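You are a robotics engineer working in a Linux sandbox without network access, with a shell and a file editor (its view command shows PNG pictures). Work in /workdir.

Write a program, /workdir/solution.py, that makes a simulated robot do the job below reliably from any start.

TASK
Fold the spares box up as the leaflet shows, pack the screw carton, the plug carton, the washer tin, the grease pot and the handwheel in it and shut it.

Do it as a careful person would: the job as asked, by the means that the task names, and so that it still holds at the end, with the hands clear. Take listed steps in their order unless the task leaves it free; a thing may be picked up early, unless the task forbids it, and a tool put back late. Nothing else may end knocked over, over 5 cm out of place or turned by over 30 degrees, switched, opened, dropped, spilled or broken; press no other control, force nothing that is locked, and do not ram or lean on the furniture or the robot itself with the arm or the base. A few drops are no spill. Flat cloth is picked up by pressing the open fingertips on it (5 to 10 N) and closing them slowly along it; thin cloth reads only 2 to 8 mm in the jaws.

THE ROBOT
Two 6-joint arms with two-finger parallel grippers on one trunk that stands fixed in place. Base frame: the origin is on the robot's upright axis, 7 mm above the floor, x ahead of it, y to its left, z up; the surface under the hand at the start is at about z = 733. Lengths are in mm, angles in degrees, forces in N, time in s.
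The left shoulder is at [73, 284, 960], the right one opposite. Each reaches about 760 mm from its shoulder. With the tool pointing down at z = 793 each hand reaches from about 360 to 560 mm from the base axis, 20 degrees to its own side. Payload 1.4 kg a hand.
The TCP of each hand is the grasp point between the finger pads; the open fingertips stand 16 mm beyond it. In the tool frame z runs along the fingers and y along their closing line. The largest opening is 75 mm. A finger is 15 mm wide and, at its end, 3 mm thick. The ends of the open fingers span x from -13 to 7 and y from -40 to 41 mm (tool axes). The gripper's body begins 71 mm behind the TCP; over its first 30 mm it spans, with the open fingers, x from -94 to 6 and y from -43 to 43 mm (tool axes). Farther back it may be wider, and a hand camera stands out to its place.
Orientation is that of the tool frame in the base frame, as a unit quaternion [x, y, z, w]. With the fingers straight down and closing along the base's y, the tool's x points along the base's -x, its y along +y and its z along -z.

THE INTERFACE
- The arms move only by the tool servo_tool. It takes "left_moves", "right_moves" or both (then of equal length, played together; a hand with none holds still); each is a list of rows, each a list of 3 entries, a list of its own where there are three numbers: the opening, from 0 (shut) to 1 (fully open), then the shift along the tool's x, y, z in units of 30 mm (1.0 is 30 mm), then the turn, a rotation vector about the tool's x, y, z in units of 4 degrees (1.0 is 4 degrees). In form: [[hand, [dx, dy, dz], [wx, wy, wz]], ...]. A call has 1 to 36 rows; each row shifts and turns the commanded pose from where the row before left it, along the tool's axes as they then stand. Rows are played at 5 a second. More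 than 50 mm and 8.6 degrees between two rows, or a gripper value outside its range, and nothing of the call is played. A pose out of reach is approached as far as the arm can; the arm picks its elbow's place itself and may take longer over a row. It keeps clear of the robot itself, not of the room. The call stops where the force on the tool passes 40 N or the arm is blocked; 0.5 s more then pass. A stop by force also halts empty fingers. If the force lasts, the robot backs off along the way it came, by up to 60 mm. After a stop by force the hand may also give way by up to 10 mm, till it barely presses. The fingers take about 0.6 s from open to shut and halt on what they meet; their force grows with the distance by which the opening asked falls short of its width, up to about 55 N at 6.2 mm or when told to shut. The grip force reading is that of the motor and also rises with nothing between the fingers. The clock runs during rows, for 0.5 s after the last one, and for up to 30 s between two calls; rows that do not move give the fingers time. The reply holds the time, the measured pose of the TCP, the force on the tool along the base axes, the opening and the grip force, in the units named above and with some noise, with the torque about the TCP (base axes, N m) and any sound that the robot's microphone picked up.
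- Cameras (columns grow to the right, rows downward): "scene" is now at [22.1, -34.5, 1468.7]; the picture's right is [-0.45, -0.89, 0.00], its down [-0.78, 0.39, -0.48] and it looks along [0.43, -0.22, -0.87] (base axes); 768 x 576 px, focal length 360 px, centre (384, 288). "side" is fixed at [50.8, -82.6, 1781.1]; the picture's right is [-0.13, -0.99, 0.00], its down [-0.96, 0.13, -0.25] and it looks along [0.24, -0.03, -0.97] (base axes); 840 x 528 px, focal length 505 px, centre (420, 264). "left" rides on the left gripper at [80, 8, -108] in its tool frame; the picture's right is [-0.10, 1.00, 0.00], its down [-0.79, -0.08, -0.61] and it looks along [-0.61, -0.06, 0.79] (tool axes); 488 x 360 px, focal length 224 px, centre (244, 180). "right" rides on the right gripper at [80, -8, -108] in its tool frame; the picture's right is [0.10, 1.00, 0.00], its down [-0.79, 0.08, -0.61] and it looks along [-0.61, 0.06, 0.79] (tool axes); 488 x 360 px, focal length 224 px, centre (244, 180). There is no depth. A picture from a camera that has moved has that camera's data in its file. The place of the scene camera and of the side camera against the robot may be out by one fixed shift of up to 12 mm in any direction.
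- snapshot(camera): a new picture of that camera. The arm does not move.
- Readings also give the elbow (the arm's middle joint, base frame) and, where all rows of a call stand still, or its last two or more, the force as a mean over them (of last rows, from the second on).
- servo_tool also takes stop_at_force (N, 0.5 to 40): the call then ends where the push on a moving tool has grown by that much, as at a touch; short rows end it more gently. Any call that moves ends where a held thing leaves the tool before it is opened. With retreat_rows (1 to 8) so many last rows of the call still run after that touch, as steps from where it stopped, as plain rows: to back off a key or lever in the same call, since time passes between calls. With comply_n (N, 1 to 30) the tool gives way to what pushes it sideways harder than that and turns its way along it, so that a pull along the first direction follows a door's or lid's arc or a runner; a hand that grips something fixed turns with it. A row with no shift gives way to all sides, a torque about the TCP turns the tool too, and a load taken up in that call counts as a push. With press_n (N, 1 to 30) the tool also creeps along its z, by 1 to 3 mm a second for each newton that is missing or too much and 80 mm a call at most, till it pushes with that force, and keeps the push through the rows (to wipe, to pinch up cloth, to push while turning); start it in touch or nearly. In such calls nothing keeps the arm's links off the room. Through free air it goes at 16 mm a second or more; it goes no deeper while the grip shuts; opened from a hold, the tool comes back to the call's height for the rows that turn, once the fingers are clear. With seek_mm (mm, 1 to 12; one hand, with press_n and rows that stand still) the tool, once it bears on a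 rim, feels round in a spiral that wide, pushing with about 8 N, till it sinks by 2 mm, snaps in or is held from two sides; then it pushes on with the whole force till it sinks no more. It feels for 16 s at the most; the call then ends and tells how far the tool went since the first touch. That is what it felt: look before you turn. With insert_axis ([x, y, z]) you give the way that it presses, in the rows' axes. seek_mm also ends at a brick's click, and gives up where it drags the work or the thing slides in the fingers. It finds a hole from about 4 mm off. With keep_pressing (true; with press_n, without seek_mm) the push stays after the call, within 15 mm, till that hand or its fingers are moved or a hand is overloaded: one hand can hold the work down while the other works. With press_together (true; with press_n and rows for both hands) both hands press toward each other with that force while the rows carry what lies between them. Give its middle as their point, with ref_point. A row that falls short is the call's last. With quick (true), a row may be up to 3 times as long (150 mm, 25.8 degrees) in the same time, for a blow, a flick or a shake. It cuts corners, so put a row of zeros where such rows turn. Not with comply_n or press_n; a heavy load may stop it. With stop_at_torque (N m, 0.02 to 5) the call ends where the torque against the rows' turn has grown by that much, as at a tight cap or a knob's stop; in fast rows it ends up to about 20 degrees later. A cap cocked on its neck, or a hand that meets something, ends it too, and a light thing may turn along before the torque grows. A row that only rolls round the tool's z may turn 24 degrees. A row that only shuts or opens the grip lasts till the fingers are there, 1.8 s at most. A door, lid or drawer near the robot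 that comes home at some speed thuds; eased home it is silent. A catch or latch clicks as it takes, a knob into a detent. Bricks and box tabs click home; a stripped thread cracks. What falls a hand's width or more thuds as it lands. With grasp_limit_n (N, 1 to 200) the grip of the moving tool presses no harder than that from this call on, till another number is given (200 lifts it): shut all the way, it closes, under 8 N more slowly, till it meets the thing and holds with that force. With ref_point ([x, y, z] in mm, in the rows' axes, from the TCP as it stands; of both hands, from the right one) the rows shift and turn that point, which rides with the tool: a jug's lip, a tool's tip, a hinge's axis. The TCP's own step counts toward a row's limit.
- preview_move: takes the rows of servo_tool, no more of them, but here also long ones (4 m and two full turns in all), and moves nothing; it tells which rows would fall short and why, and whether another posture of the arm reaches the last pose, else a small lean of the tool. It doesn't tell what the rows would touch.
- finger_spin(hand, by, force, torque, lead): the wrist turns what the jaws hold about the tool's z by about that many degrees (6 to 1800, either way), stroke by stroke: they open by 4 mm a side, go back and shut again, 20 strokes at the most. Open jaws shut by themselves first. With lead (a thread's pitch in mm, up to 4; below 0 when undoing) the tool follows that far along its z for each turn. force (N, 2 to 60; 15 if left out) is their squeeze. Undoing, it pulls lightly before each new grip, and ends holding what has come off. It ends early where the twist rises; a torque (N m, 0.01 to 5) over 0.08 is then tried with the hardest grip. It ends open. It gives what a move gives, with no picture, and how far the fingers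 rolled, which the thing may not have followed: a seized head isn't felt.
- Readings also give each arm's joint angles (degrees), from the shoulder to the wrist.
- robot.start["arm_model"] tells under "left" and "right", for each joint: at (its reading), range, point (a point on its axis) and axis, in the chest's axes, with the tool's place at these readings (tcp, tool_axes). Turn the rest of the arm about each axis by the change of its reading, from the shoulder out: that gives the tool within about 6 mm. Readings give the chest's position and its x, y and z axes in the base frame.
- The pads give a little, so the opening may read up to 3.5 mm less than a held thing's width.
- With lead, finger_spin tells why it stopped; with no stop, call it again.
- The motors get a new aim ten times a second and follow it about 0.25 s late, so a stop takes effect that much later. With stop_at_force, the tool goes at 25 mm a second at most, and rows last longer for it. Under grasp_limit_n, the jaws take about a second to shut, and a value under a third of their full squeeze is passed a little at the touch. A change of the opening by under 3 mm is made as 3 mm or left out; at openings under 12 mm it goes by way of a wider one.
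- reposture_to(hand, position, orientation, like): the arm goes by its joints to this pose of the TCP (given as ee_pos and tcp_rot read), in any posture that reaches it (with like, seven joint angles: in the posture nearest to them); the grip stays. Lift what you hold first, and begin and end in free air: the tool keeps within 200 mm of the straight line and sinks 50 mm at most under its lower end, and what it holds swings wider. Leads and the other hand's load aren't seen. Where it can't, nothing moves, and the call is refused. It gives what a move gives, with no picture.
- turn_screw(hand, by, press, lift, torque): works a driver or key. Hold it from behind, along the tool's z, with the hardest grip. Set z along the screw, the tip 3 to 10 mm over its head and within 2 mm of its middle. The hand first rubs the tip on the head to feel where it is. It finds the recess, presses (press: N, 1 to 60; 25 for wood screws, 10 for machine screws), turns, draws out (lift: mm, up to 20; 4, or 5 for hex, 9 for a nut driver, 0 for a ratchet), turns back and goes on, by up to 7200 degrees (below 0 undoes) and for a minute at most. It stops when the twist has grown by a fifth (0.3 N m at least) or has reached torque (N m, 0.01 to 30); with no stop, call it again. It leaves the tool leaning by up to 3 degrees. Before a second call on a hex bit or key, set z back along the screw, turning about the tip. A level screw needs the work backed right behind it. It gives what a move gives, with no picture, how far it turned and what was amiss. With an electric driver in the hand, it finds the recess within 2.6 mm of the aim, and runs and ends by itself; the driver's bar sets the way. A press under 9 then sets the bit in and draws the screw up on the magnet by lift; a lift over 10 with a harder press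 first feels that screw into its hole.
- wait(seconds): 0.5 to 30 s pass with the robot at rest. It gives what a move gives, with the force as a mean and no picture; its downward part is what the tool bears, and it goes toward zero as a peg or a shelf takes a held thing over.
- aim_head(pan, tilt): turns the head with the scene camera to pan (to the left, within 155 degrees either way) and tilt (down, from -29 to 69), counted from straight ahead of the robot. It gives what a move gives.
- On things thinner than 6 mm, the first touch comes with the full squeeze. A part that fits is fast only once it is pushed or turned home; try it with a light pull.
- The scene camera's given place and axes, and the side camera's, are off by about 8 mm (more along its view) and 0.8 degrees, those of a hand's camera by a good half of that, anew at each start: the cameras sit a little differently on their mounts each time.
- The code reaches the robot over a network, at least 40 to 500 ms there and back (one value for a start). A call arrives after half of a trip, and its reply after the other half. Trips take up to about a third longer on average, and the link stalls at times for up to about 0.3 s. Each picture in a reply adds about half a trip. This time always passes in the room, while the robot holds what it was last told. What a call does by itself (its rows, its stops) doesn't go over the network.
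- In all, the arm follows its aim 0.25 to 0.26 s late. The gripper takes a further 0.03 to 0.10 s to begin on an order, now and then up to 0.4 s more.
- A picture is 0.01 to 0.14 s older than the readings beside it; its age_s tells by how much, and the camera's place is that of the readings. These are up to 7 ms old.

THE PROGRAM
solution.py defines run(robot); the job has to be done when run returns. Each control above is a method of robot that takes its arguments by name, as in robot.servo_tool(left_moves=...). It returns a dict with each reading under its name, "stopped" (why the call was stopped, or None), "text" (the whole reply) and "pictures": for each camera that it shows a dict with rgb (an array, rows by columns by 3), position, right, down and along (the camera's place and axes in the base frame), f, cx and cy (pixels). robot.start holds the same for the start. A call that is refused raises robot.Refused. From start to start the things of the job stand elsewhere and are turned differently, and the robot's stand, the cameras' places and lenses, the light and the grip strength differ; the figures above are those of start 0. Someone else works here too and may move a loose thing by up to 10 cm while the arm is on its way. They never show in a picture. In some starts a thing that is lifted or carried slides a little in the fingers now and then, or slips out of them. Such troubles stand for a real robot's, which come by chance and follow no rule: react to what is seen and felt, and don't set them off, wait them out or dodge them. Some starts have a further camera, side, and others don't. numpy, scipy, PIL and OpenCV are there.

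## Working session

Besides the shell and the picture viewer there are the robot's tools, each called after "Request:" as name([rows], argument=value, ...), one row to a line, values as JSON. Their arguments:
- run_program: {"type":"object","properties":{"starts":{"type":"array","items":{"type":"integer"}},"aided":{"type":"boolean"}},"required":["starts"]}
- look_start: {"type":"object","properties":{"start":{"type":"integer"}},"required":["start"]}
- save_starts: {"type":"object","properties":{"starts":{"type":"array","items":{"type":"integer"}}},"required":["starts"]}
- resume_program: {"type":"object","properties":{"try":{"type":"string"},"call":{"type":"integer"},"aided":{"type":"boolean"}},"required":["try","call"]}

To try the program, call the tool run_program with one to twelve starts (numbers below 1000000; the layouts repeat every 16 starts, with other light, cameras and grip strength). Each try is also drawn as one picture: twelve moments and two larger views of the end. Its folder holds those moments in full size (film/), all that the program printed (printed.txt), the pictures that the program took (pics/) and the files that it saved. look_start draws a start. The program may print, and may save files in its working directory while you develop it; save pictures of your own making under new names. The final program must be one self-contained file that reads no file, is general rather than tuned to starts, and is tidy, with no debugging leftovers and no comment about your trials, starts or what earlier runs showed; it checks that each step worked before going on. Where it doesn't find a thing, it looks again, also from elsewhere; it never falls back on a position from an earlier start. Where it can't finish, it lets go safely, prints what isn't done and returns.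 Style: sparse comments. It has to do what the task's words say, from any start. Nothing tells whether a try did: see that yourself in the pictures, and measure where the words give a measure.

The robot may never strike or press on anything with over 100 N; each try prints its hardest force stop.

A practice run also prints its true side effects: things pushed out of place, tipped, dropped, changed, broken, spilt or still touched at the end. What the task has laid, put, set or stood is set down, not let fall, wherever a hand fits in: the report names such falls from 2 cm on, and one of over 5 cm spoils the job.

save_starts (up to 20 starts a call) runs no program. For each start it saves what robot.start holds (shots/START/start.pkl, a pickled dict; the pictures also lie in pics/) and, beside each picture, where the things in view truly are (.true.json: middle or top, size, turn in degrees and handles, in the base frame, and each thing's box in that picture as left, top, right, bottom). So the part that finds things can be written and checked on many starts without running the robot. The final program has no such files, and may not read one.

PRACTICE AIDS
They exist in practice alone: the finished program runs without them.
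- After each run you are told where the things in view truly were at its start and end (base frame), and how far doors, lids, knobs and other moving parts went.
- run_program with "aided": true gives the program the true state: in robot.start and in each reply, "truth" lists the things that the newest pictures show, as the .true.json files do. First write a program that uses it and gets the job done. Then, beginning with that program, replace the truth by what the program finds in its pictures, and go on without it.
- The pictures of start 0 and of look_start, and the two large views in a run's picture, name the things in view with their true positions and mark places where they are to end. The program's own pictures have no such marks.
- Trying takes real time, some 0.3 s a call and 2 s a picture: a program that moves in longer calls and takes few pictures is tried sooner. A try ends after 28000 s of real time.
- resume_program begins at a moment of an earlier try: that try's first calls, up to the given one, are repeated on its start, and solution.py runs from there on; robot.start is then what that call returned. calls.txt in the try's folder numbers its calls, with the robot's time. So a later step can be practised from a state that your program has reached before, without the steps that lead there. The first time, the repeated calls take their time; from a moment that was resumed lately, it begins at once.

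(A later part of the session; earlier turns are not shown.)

```bash
cd /workdir/src; cat a_kin.py b_box.py c_rig.py
```

```text
"""Folds the spares box, packs the five spares in it and shuts it. Lengths in mm, angles in degrees."""
import re
from contextlib import contextmanager, suppress
from copy import deepcopy
from functools import cache, partial
from itertools import product

import cv2
import numpy as np
from scipy.ndimage import map_coordinates
from scipy.optimize import least_squares
from scipy.sparse.csgraph import dijkstra
from scipy.spatial.transform import Rotation as Rot


class Failed(Exception):
    """A step could not be done."""


# ---------------------------------------------------------------- kinematics

HANDS = ("left", "right")
SIDE = {"left": 1.0, "right": -1.0}
OTHER = {"left": "right", "right": "left"}
X, Y, Z = np.eye(3)
DOWN = np.diag([-1.0, 1.0, -1.0])
TIP = 16.0 * Z
OPEN = 75.0
Q_LOW = np.array([-148.0, -88, 30, -88, 2, -118])
Q_HIGH = np.array([173.0, 118, 175, 88, 178, 118])


def unit(v):
    return v / np.maximum(np.linalg.norm(v, axis=-1, keepdims=True), 1e-9)


def rot(axis, deg):
    x, y, z = axis
    K, angle = np.array([[0, -z, y], [z, 0, -x], [-y, x, 0]]), np.radians(deg)[..., None, None]
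    return np.eye(3) + np.sin(angle) * K + (1 - np.cos(angle)) * (K @ K)


def turned(vector):
    return Rot.from_rotvec(vector, degrees=True).as_matrix()


def heading(deg):
    return np.array([np.cos(np.radians(deg)), np.sin(np.radians(deg)), 0.0])


def bearing(v):
    return np.degrees(np.arctan2(v[1], v[0]))


def wrap(deg, period=360.0):
    return (deg + period / 2) % period - period / 2


def leaning(yaw, toward=0.0, lean=0.0):
    """The tool down and turned by yaw, its fingers then swung toward a bearing."""
    return rot(heading(toward - 90), lean) @ rot(Z, yaw) @ DOWN


def ik(hand, p, R):
    """Joint angles for poses of the TCP; the elbow's is out of range where the arm is too short."""
    s = SIDE[hand]
    w = p - 166.2 * R[..., 2] - 44.0 * R[..., 0] - (60.0, 300.0 * s, 960.0)
    pan = np.arctan2(w[..., 1], w[..., 0])
    L = rot(Z, -np.degrees(pan)) @ R
    swing = np.arcsin(np.clip(L[..., 1, 2], -1, 1))
    dip = np.pi / 2 - np.arctan2(L[..., 0, 2], -L[..., 2, 2])
    roll = np.arctan2(L[..., 1, 0], L[..., 1, 1])
    r = np.hypot(w[..., 0], w[..., 1]) - 20.0 - 74.0 * np.cos(dip)
    h = w[..., 2] + 74.0 * np.sin(dip)
    upper, fore, kink = 264.0, np.hypot(245.0, 60.0), np.arctan2(60.0, 245.0)
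    stretch = (r * r + h * h - upper ** 2 - fore ** 2) / (2 * upper * fore)
    bend = np.arccos(np.clip(stretch, -1, 1))
    q2 = np.arctan2(r, h) - np.arctan2(fore * np.sin(bend), upper + fore * np.cos(bend))
    q3 = bend + kink - np.maximum(stretch - 1, 0)
    return np.degrees(np.stack([-s * pan, q2, q3, dip - q2 - q3 + np.pi / 2, np.pi / 2 + s * swing, -s * roll], -1))


def frames(hand, q):
    """Points on the six joint axes, the axes, and the pose of the TCP."""
    s = SIDE[hand]
    R = rot(Z, -s * q[..., 0])
    points = [0 * R[..., 0] + (60.0, 300.0 * s, 960.0)]
    axes = [-s * R[..., 2]] + [R[..., 1]] * 3
    for link, turn in (((20.0, 0, 0), q[..., 1]), ((0, 0, 264.0), q[..., 2] - 90), ((245.0, 0, 60.0), q[..., 3])):
        points.append(points[-1] + R @ link)
        R = R @ rot(Y, turn)
    points += [points[-1] + 74.0 * R[..., 0]] * 2
    axes.append(s * R[..., 2])
    R = R @ rot(Z, s * (q[..., 4] - 90))
    axes.append(-s * R[..., 0])
    R = R @ rot(X, -s * q[..., 5]) @ np.array([[0, 0, 1.0], [0, 1, 0], [-1, 0, 0]])
    return np.stack(points, -2), np.stack(axes, -2), points[-1] + R @ (44.0, 0, 166.2), R


def sag(hand, q):
    """How far the links' weight bends the arm beyond its readings."""
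    points, axes, p, R = frames(hand, q)
    centres = np.concatenate([(points[..., 1:4, :] + points[..., 2:5, :]) / 2, (p + R @ (-44, 0, -120))[..., None, :]], -2)
    levers = np.cross(centres[..., None, :, :] - points[..., None, :], axes[..., None, :])[..., 2]
    borne = np.arange(6)[:, None] < (2, 3, 4, 6)
    return (levers * borne) @ (1.4, 1.0, 0.45, 1.0) * np.array([0, 1, 1, 8, 8, 8]) / 1000


# Balls (x, y, z, radius) in the tool frame that cover a finger, and the gripper with its camera.
FINGER_BALLS = np.array([(1, 1.5, 11, 5), (0, 3, 0, 6), (-11, 3, 0, 6), (-2, 5, -16, 8), (-20, 5, -16, 8),
                         (-4, 8, -34, 10), (-30, 8, -34, 10), (-2, 14, -54, 12), (-34, 14, -62, 13),
                         (-59, 9, -51, 14), (-85, 15, -62, 12)], float)
BODY_BALLS = np.array([(x, y, -83, 14 if y else 19) for x in (-10, -44, -79) for y in (-30, 0, 30)]
                      + [(-44, 0, -115, 32), (-43, 0, -160, 34), (10, 8, -116, 12), (46, 8, -118, 16), (85, 8, -121, 18)], float)
PADS = 14


def arm_balls(hand, q, width, shift=0 * Z):
    """Centres and radii of the balls that cover an arm in each posture; the first PADS are the fingers' ends."""
    points, axes, p, R = frames(hand, q)
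    fingers = np.repeat(FINGER_BALLS, 2, 0)
    sign = np.resize([1.0, -1.0], len(fingers))
    fingers[:, 1] *= sign
    tool = np.vstack([fingers, BODY_BALLS * (1, SIDE[hand], 1, 1)])
    spread = np.r_[sign, np.zeros(len(BODY_BALLS))] * np.reshape(width, (-1, 1)) / 2
    centres = [p[:, None] + (tool[:, :3] + shift + spread[..., None] * Y) @ R.transpose(0, 2, 1)]
    links = [(points[:, 4] + SIDE[hand] * axes[:, 4] * d, 37) for d in (22, 70)]
    links += [(points[:, 3], 46), ((points[:, 3] + points[:, 4]) / 2 + SIDE[hand] * axes[:, 4] * 55, 30)]
    fore = points[:, 2] - points[:, 3]
    links += [(points[:, 3] + fore * t + np.cross(axes[:, 1], fore) * min(0.4 * t, 0.15), 36 + 10 * t) for t in np.linspace(0.15, 1, 7)]
    links += [(points[:, 2] + (points[:, 1] - points[:, 2]) * t, 42) for t in (0.15, 0.3, 0.45, 0.6)]
    centres += [c[:, None] for c, _ in links]
    return np.concatenate(centres, 1), np.r_[tool[:, 3], [r for _, r in links]]


def block(origin, axes, low, high):
    low, high = np.minimum(low, high), np.maximum(low, high)
    return origin + axes @ (low + high) / 2, axes, (high - low) / 2


def block_gaps(centres, radii, blocks):
    """Each ball's gap to the nearest block, as far as it is under 80."""
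    radii = np.broadcast_to(radii, centres.shape[:-1])
    gaps, heights = np.full(radii.shape, 80.0), centres[..., 2] - radii
    for middle, axes, half in blocks:
        near = heights - gaps < middle[2] + np.abs(axes[2]) @ half
        d = np.abs((centres[near] - middle) @ axes) - half
        out = np.maximum(d, 0)
        deep = np.maximum(np.maximum(d[:, 0], d[:, 1]), d[:, 2])
        gaps[near] = np.minimum(gaps[near], np.sqrt(np.einsum("ni,ni->n", out, out)) + np.minimum(deep, 0) - radii[near])
    return gaps


def ball_gaps(a, b, radii):
    """The gap between two arms for each pair of their postures."""
    u, v = a.reshape(-1, 3), b.reshape(-1, 3)
    d = np.sqrt(np.maximum((u * u).sum(1)[:, None] + (v * v).sum(1) - 2 * u @ v.T, 0))
    return ((d.reshape(len(a), len(radii), len(b), len(radii)) - radii).min(3) - radii[:, None]).min(1)


TRUNK = [block(0 * Z, np.eye(3), low, high) for low, high in (
    ((-65, -410, 792), (164, 410, 856)), ((-70, -45, 0), (45, 45, 1500)),
    ((-20, 225, 850), (125, 375, 1050)), ((-20, -225, 850), (125, -375, 1050)))]

# ---------------------------------------------------------------- the box

CARD = 3.0


def blank_panels():
    """For each panel: its parent, a point of its crease, the way out from the parent and its outline when flat."""
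    def band(x0, y0, x1, y1):
        return [(-x0, y0), (x0, y0), (x1, y1), (-x1, y1)]

    panels = {
        "base": (None, (0, 0), 0, band(101.5, -91.5, 101.5, 91.5)),
        "front wall": ("base", (0, -91.5), -90, band(101.5, -91.5, 101.5, -140.8)),
        "wall top": ("front wall", (0, -140.8), -90, band(97, -140.8, 97, -147.4)),
        "inner wall": ("wall top", (0, -147.4), -90, band(97, -147.4, 97, -192)),
        "back wall": ("base", (0, 91.5), 90, band(101.5, 91.5, 101.5, 140.5)),
        "lid": ("back wall", (0, 140.5), 90, band(96.5, 140.5, 96.5, 314.5)),
        "lid flap": ("lid", (0, 314.5), 90, band(92, 314.5, 80, 356.5)),
    }
    for name, s in (("left", -1), ("right", 1)):
        def mirrored(points, t=1):
            return [(s * x, t * y) for x, y in points]

        panels[name + " side"] = ("base", (101.5 * s, 0), 90 - 90 * s, mirrored([(101.5, -88), (150.5, -88), (150.5, 88), (101.5, 88)]))
        panels[name + " lid wing"] = ("lid", (96.5 * s, 228), 90 - 90 * s, mirrored(
            [(96.5, 146), (111, 155), (123, 167), (132, 180.5), (138, 194), (138, 295.5), (96.5, 309.5)]))
        for end, t in (("front", -1), ("back", 1)):
            panels[f"{name} {end} ear"] = (name + " side", (126.5 * s, 88 * t), 90 * t, mirrored(
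                [(104, 88), (148.6, 88), (148.6, 127), (139, 146), (104, 146)], t))
    return {name: (parent, np.array([*at, CARD / 2]), way, np.c_[outline, np.full(len(outline), CARD / 2)])
            for name, (parent, at, way, outline) in panels.items()}


PANELS = blank_panels()
SIDES = ("right side", "left side")
EARS = ("left front ear", "right front ear", "left back ear", "right back ear")
WINGS = ("right lid wing", "left lid wing")


def borne_by(names):
    """These panels and all that hang on them."""
    names = set(names)
    for name, (parent, *_) in PANELS.items():
        if parent in names:
            names.add(name)
    return names


class Box:
    """The place of the box and the angles of its creases. Its x points to the right side, its y to the back."""

    def __init__(self, centre, yaw, angles=None):
        self.centre, self.yaw, self.axes = np.array(centre, float), yaw, rot(Z, yaw)
        self.angles, self.poses = dict(angles or dict.fromkeys(PANELS, 0.0)), {"base": (self.centre, self.axes)}

    def moved(self, centre, yaw):
        return Box(centre, yaw, self.angles)

    def folded(self, angles):
        return Box(self.centre, self.yaw, {**self.angles, **angles})

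    def at(self, x, y, z):
        return self.centre + self.axes @ (x, y, z)

    def distance(self, other):
        return np.linalg.norm(np.r_[(other.centre - self.centre)[:2], 2.5 * (other.yaw - self.yaw)])

    def holds(self, p):
        return np.abs((p - self.centre) @ self.axes[:, :2]).max() < 95

    def pose(self, name):
        """Shift and turn that take a panel from the flat drawing to where it is."""
        if name not in self.poses:
            parent, pivot, way, _ = PANELS[name]
            o, M = self.pose(parent)
            turn = rot(heading(way - 90), self.angles[name])
            self.poses[name] = o + M @ (pivot - turn @ pivot), M @ turn
        return self.poses[name]

    def crease(self, name):
        """A crease's middle and axes: x out of the parent panel, y along the crease, z to the inside of the box."""
        parent, pivot, way, _ = PANELS[name]
        o, M = self.pose(parent)
        return o + M @ pivot, M @ rot(Z, way)

    def outline(self, name):
        o, M = self.pose(name)
        return o + PANELS[name][3] @ M.T

    def blocks(self, without=()):
        return [block(*self.pose(name), flat.min(0) - Z * CARD / 2, flat.max(0) + Z * CARD / 2)
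                for name, (_, _, _, flat) in PANELS.items() if name not in without]

    def hides(self, eye, points):
        hidden = np.zeros(len(points), bool)
        for middle, axes, half in self.blocks():
            a, b = (eye - middle) @ axes, (points - middle) @ axes
            crossing = a + (b - a) * a[2] / (a[2] - b[:, 2:] + 1e-9)
            hidden |= (a[2] * b[:, 2] < 0) & (np.abs(b[:, 2]) > 0.5) & (np.abs(crossing) < half).all(1)
        return hidden

# ---------------------------------------------------------------- moving the arms

LAG = np.array([0.28, 0.68, 0.5, 0.45, 0.45, 0.43])
BACKLASH = np.array([0.15, 0.03, 0.02, 0.02, 0.06, 0.05])
STIFFNESS = np.array([80, 80, 80, 10, 10, 10]) * 1e3
FLEX = np.array([0.4, 0.45, 0.05])
HOME = np.array([0.0, -8.0, 118.0, 70.0, 90.0, 0.0])
PARKS = np.array([(pan, *bent, 90.0, 0.0) for bent in (HOME[1:4], (-30, 115, 80)) for pan in (-45, -25, -65, -85, -5)])
# The robot keeps the other arm farther from an elbow than its true shape calls for.
RADII = arm_balls("left", HOME[None], 0)[1] + np.r_[np.zeros(44), 14, 14, 42, np.zeros(4)]
BULK = [22, 24, 28, 30, 31, 32, 35, 36, 37, 38]


class Step:
    """A waypoint: the tool's point `at` comes to p, turned as R, and pushes there with the force `push`."""

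    def __init__(self, p, R, width, at=TIP, push=0 * Z, speed=60.0, hold=0):
        self.p, self.R, self.width, self.at, self.push, self.speed, self.hold = p, R, width, at, push, speed, hold

    def but(self, **changes):
        return Step(**{**vars(self), **changes})

    def shifted(self, shift, **changes):
        return self.but(p=self.p + shift, **changes)


class Option:
    """One way for a hand to do something, given by its key steps. It makes the first `alone` before the other hand comes."""

    def __init__(self, hand, steps, cost=0.0, way=None, alone=0):
        self.hand, self.steps, self.cost, self.way, self.alone = hand, steps, cost, way, alone
        self.columns = [np.array([getattr(step, key) for step in steps]) for key in ("p", "R", "width", "at", "push")]
        self.merit, self.balls = -np.inf, None


class Build:
    """How an arm differs from its drawing: in its joints' zeros and play, at its shoulder and at its tool."""

    def __init__(self, hand, errors):
        zeros, play, shift, tilt, self.tool = np.split(errors, (6, 12, 15, 17))
        shoulder = np.array([60.0, 300.0 * SIDE[hand], 960.0])
        self.hand, self.offsets, self.tilt = hand, zeros + play, turned([*tilt, 0])
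        self.shift = shift + shoulder - self.tilt @ shoulder

    def angles(self, q):
        return q + self.offsets + sag(self.hand, q + self.offsets)

    def pose(self, q):
        p, R = frames(self.hand, self.angles(q))[2:]
        return (p + R @ self.tool) @ self.tilt.T + self.shift, self.tilt @ R

    def joints(self, p, R):
        R = self.tilt.T @ R
        q = ik(self.hand, (p - self.shift) @ self.tilt - R @ self.tool, R)
        return q - self.offsets - sag(self.hand, q)

    def balls(self, q, width):
        centres, radii = arm_balls(self.hand, self.angles(q), width, self.tool)
        return centres @ self.tilt.T + self.shift, radii


class Arm:
    """One arm: its readings and what it has been told."""

    def __init__(self, name, reply):
        self.name = name
        self.build, self.doubt = Build(name, np.zeros(20)), 30.0
        self.read(reply)
        self.width, self.astray = self.opening, False
        self.rebase(self.q)

    def read(self, reply):
        self.q = ik(self.name, np.array(reply[self.name + "_ee_pos"]), Rot.from_quat(reply[self.name + "_tcp_rot"]).as_matrix())
        self.opening = reply[self.name + "_opening"]
        self.force = np.array(reply.get(self.name + "_mean force", reply[self.name + "_ft_force"]))

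    def rebase(self, told):
        self.aim, self.told = self.q, told
        self.push, self.lead = np.zeros(3), np.zeros(6)

    def posture(self):
< truncated lines 347-370 >
...eps):
        """The joint angles to be told, the opening and the push, for each fifth of a second."""
        rows = []
        for step in steps:
            p0, R0 = self.pose(self.aim, step.at)
            turn = Rot.from_matrix(R0.T @ step.R).as_rotvec(degrees=True)
            n = 1 + int(max(np.linalg.norm(step.p - p0) * 5 / step.speed, np.linalg.norm(turn) / 5,
                            np.abs(self.postures([step]) - self.aim).max() / 5, np.linalg.norm(step.push - self.push) / 4))
            t = np.arange(1, n + 1) / n
            R = R0 @ turned(np.outer(t, turn))
            aims = self.joints(p0 + np.outer(t, step.p - p0) - R @ step.at, R)
            rows += self.follow(aims, step.width, step.at, self.push + np.outer(t, step.push - self.push))
            rows += rows[-1:] * step.hold
        return rows

    def follow(self, aims, width, at=TIP, pushes=0 * Z):
        rows, pushes = [], np.broadcast_to(pushes, (len(aims), 3))
        for aim, push, strain in zip(aims, pushes, self.strain(aims, at, pushes)):
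            self.lead = np.clip(self.lead + 2.0 * (aim - self.aim), -LAG, LAG)
            self.aim, self.push, self.width = aim, push, width
            rows.append((np.clip(aim + self.lead + strain, Q_LOW, Q_HIGH), width, push))
        return rows


class Rig:
    """Both arms and what stands round them."""

    def __init__(self, robot):
        self.robot = robot
        self.arms = {hand: Arm(hand, robot.start) for hand in HANDS}
        self.box, self.bench, self.walls, self.spares, self.packed = None, [], [], {}, []
        self.hold, self.heard, self.mishaps, self.eyes = None, "", [], Eyes(self)

    def play(self, rows, **options):
        moves, tolds = {hand: [] for hand in rows}, []
        for row in zip(*rows.values()):
            for parts in range(1, 40):
                line = np.linspace([self.arms[hand].told for hand in rows], [told for told, _, _ in row], parts + 1)
                _, _, p, R = map(np.array, zip(*map(frames, rows, line.swapaxes(0, 1))))
                shifts = np.einsum("hnji,hnj->hni", R[:, :-1], np.diff(p, axis=1)) / 30
                turns = np.array([Rot.from_matrix(each[:-1].transpose(0, 2, 1) @ each[1:]).as_rotvec(degrees=True) for each in R]) / 4
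                if np.linalg.norm(shifts, axis=2).max() < 1.5 and np.linalg.norm(turns, axis=2).max() < 2.1:
                    break
            tolds += list(line[1:])
            for hand, (told, width, _), *own in zip(rows, row, shifts.tolist(), turns.tolist()):
                moves[hand] += [[min(width / OPEN, 1.0), shift, turn] for shift, turn in zip(*own)]
                self.arms[hand].told = told
        for k in range(0, len(tolds), 36):
            reply = self.robot.servo_tool(**{hand + "_moves": own[k:k + 36] for hand, own in moves.items()}, **options)
            self.heard += reply["text"]
            for arm in self.arms.values():
                arm.read(reply)
            stopped, short = reply["stopped"], re.findall(r"out of reach.*?row (\d+)", reply["text"])
            if stopped or short:
                # The next rows count from where a stop has left the hand, or from the row that fell short.
                for arm, told in zip(map(self.arms.get, rows), tolds[k + min(map(int, short), default=0) - 1]):
                    arm.rebase(arm.q if stopped else told)
                    arm.astray = True
                if stopped and "left the tool" in stopped:
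                    return self.play({hand: own[-1:] * 3 for hand, own in rows.items()}, **options)
                log([reply[key] for key in reply if "out of reach" in key])
                raise Failed(f"the arms were stopped: {stopped or 'out of reach'}")

    def move(self, hand, steps, grip=None):
        """A hand that holds the box down meanwhile leans against this one's push."""
        rows = {hand: self.arms[hand].rows(steps)}
        if self.hold and steps:
            holder, step, pushes = self.arms[self.hold.hand], self.hold.steps[-1], np.array([push for _, _, push in rows[hand]])
            pushes = step.push - pushes * (1, 1, 0) * np.interp(pushes[:, 2:], (-14, -5), (0, 0.6))
            rows[holder.name] = holder.follow(np.tile(holder.aim, (len(pushes), 1)), step.width, step.at, pushes)
        self.play(rows, **({"grasp_limit_n": grip} if grip else {}))

    def guide(self, hand, steps, near, most=(4, 4, 14)):
        """Makes the steps one by one, pushing harder while the hand lags. Returns how far it falls short in the end."""
        more = np.zeros(3)
        for step in steps:
            for _ in range(4):
                told = step.but(push=step.push + more)
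                self.move(hand, [told])
                off = step.p - self.arms[hand].reached(told)
                more = np.clip(more + off * (0.1, 0.1, 0.35), np.negative(most), most)
                if np.linalg.norm(off * np.sign(most)) < near:
                    break
            log_step(self, hand, told, off)
        return off

    def room(self, hand, aims, told, widths, touching=(), box=None):
        """The room that is left in each posture beyond what is needed, and its balls, as told and as they truly lie.

        The fingers' ends may touch the things that are named."""
        arm, box = self.arms[hand], box or self.box
        true, radii = arm.build.balls(aims, widths)
        balls = arm_balls(hand, told, np.max(widths))[0]
        room = 4 * (np.minimum(np.minimum(aims, told) - Q_LOW, Q_HIGH - np.maximum(aims, told)).min(1) - 2)
        packed = [(box.at(*middle), box.axes @ axes, half) for middle, axes, half in self.packed]
        every = self.bench + packed + (box.blocks() if box else []) + [spare.block() for spare in self.spares.values()]
        others = (self.walls + self.bench * ("bench" not in touching) + packed + (box.blocks(touching) if box else [])
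                  + [spare.block() for name, spare in self.spares.items() if name not in touching])
        for centres, part, blocks, needed, weight in (
                (balls, slice(-11), TRUNK, 6, 1), (true, slice(PADS * ("walls" in touching), None), self.walls, 12 + arm.doubt, 1),
                (true, slice(PADS, -11), every, 5 + arm.doubt, 1.5), (true, slice(PADS), others, 1 + arm.doubt, 3)):
            live = room > -25
            gaps = block_gaps(centres[live, part], radii[part], blocks)
            room[live] = np.minimum(room[live], weight * (gaps.min(1) - needed))
        return room, np.stack([balls, true], 1)

    def inland(self, points):
        """How far points lie from the bench's near edge."""
        middle, axes, half = self.bench[0]
        return (points - middle) @ axes[:, 0] + half[0]

    def apart(self, hand, balls):
        """The room to spare between postures of one arm and the other arm as it stands."""
        other = self.arms[OTHER[hand]]
        told, true = arm_balls(other.name, other.told[None], other.width)[0], other.build.balls(other.q[None], other.width)[0]
        return arm_gaps(balls, np.stack([told, true], 1)[None])[:, 0]

    def rate(self, options, touching=(), box=None):
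        """Those of the options, each of as many steps, that can be carried out: the best first.

        If the box that is given lies elsewhere than the true one, they are moved along with it."""
        rated, box = [], box or self.box
        turn = box.axes @ self.box.axes.T
        for hand, arm in self.arms.items():
            own = [option for option in options if option.hand == hand]
            if not own:
                continue
            p, R, width, at, push = map(np.array, zip(*(option.columns for option in own)))
            p, R, push = (p - self.box.centre) @ turn.T + box.centre, turn @ R, push @ turn.T
            aims = arm.joints(p - np.einsum("...ij,...j", R, at), R)
            reached = ((aims > Q_LOW) & (aims < Q_HIGH)).all((1, 2)) & (np.ptp(aims, axis=1).max(1) < 130)
            kept = np.flatnonzero(reached & ((self.inland(p) > 15) | (push[..., 2] > -4)).all(1))
            if not len(kept):
                continue
            aims, width, at, push = aims[kept], width[kept], at[kept], push[kept]
            told = aims + arm.strain(aims, at, push)
            room, balls = self.room(hand, aims.reshape(-1, 6), told.reshape(-1, 6), width.ravel(), touching, box)
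            merits = merit(room.reshape(width.shape).min(1))
            for mishap in self.mishaps:
                merits -= 8 * np.exp(-np.linalg.norm(aims - mishap[hand], axis=2).min(1) / 20)
            for k, value, own_balls in zip(kept, merits, balls.reshape(width.shape + balls.shape[1:])):
                if value > -np.inf:
                    own[k].merit, own[k].balls = value - own[k].cost, own_balls[own[k].alone:]
                    rated.append(own[k])
        return sorted(rated, key=lambda option: -option.merit)

    def pair(self, works, holds):
        """The best of the rated options for a hand that works and one that holds against it, and their merit."""
        best, top = (None, None), -np.inf
        for hand in HANDS:
            own = [option for option in holds if option.hand != hand][:600]
            if not own:
                continue
            merits, spots, balls = map(np.array, zip(*((hold.merit, hold.steps[1].p, hold.balls[1:3]) for hold in own)))
            for work in [option for option in works if option.hand == hand][:30]:
                hardest = max(work.steps, key=lambda step: np.hypot(*step.push[:2]))
                totals = work.merit + merits - (np.cross(spots - hardest.p, hardest.push)[:, 2] / 150) ** 2
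                left = np.flatnonzero(totals > top)
                bounds = totals[left] + merit(arm_gaps(work.balls, balls[left], BULK).min(0))
                for bound, k in sorted(zip(bounds, left), reverse=True):
                    if bound <= top:
                        break
                    total = totals[k] + merit(arm_gaps(work.balls, balls[k:k + 1]).min())
                    if total > top:
                        best, top = (work, own[k]), total
        return *best, top

    def route(self, hand, goal, width):
        """Joint angles along a free way to the goal, or None."""
        arm = self.arms[hand]

        def room(aims):
            left, balls = self.room(hand, aims, aims, max(width, arm.opening))
            return np.minimum(left - 8, self.apart(hand, balls))

        def line(a, b):
            far = np.linalg.norm(arm.pose(a)[0] - arm.pose(b)[0])
            return np.linspace(a, b, 2 + int(max(np.abs(b - a).max() / 3.5, far / 14)))[1:]

        ends = np.array([arm.aim, goal])
        p, R = arm.pose(ends)
        rng = np.random.default_rng(0)
        nodes = [ends, HOME[None]] + [arm.joints(p + Z * up, R) for up in (30, 70, 130)]
        nodes += [arm.joints(p + rng.normal((0, 0, 60), 50), R) for _ in range(15)]
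        nodes += [rng.dirichlet((1, 1, 0.5), 60) @ np.vstack([ends, HOME]) + rng.normal(0, 14, (60, 6))]
        nodes = np.vstack(nodes)
        free = room(nodes)
        keep = np.r_[True, True, free[2:] > 0]
        nodes, slack = nodes[keep], np.minimum(free[keep] - 2, 0)
        cost = np.linalg.norm((nodes[:, None] - nodes) * (1, 1, 1, 0.6, 0.6, 0.3), axis=2) + 8
        checked = set()
        for _ in range(250):
            before = dijkstra(cost, indices=1, return_predecessors=True)[1]
            if before[0] < 0:
                break
            way = [0]
            while way[-1] != 1:
                way.append(before[way[-1]])
            for a, b in zip(way, way[1:]):
                aims = line(nodes[a], nodes[b])
                k = np.arange(1, len(aims) + 1)
                if (a, b) not in checked and (room(aims) < np.minimum(np.minimum(slack[a] + k, slack[b] + len(k) - k), 0)).any():
                    cost[a, b] = cost[b, a] = 0
                    break
                checked.add((a, b))
            else:
                return np.vstack([line(nodes[a], nodes[b])[::-2][::-1] for a, b in zip(way, way[1:])])
        return None

    def go(self, hand, goal, width):
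        aims = self.route(hand, goal, width)
        if aims is None:
            raise Failed(f"there is no free way for the {hand} arm")
        arm = self.arms[hand]
        self.play({hand: arm.follow(aims, width)})
        if arm.astray or (np.abs(arm.q - arm.told) > 3).any():
            log('DRIFT', hand, (arm.q - arm.told).round(1))
            p, R = frames(hand, arm.told)[2:]
            with suppress(self.robot.Refused):
                arm.read(self.robot.reposture_to(hand=hand, position=list(p), orientation=list(Rot.from_matrix(R).as_quat())))
                arm.astray = False

    def travel(self, hand, step):
        self.go(hand, self.arms[hand].postures([step])[0], step.width)

    def park(self, *hands, clear_of=None):
        for hand in hands:
            room, balls = self.room(hand, PARKS, PARKS, OPEN)
            if clear_of is not None:
                room = np.minimum(room, arm_gaps(balls, clear_of[None])[:, 0] / 3)
            for aim in PARKS[np.argsort(-np.minimum(room, 20), kind="stable")[:3]]:
                with suppress(Failed):
                    if np.abs(self.arms[hand].aim - aim).max() > 2:
                        self.go(hand, aim, self.arms[hand].width)
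                    break

    def make_way(self, hand, steps):
        """Parks the other arm clear of these steps."""
        aims = self.arms[hand].postures(steps)
        self.park(OTHER[hand], clear_of=self.room(hand, aims, aims, OPEN)[1])

    def let_go(self):
        """Eases the hands off whatever they touch, the one that holds last, and takes them away."""
        hands = sorted(HANDS, key=lambda hand: bool(self.hold) and hand == self.hold.hand)
        self.hold = None
        for arm in map(self.arms.get, hands):
            with suppress(Failed):
                if self.room(arm.name, arm.q[None], arm.q[None], arm.opening)[0][0] < 10:
                    here = Step(*arm.pose(at=TIP), min(arm.opening + 20 * (arm.opening > arm.width + 0.5), OPEN), speed=40)
                    self.move(arm.name, [here.but(width=arm.width), here.but(hold=4)])
                    ways = [here.shifted(50 * unit(Z * up - here.R[:, 2])) for up in (0, 1, 4)]
                    aims = arm.postures(ways)
                    self.move(arm.name, [ways[self.room(arm.name, aims, aims, here.width)[0].argmax()]])
                self.park(arm.name)


def arm_gaps(a, b, part=slice(None)):
    """The room between each posture a of one arm and each series of postures b of the other.

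    It is the least of that as they are told, as they lie, and if the first slips to where it is told."""
    flat = b.reshape(-1, *b.shape[2:])
    gaps = [ball_gaps(a[:, i, part], flat[:, k, part], RADII[part]) - needed for i, k, needed in ((0, 0, 14), (1, 1, 12), (0, 1, 8))]
    return np.reshape(gaps, (3, len(a), *b.shape[:2])).min((0, 3))


def merit(room):
    return np.where(room > -2, -25 * np.exp(-room / 14), -np.inf)
```

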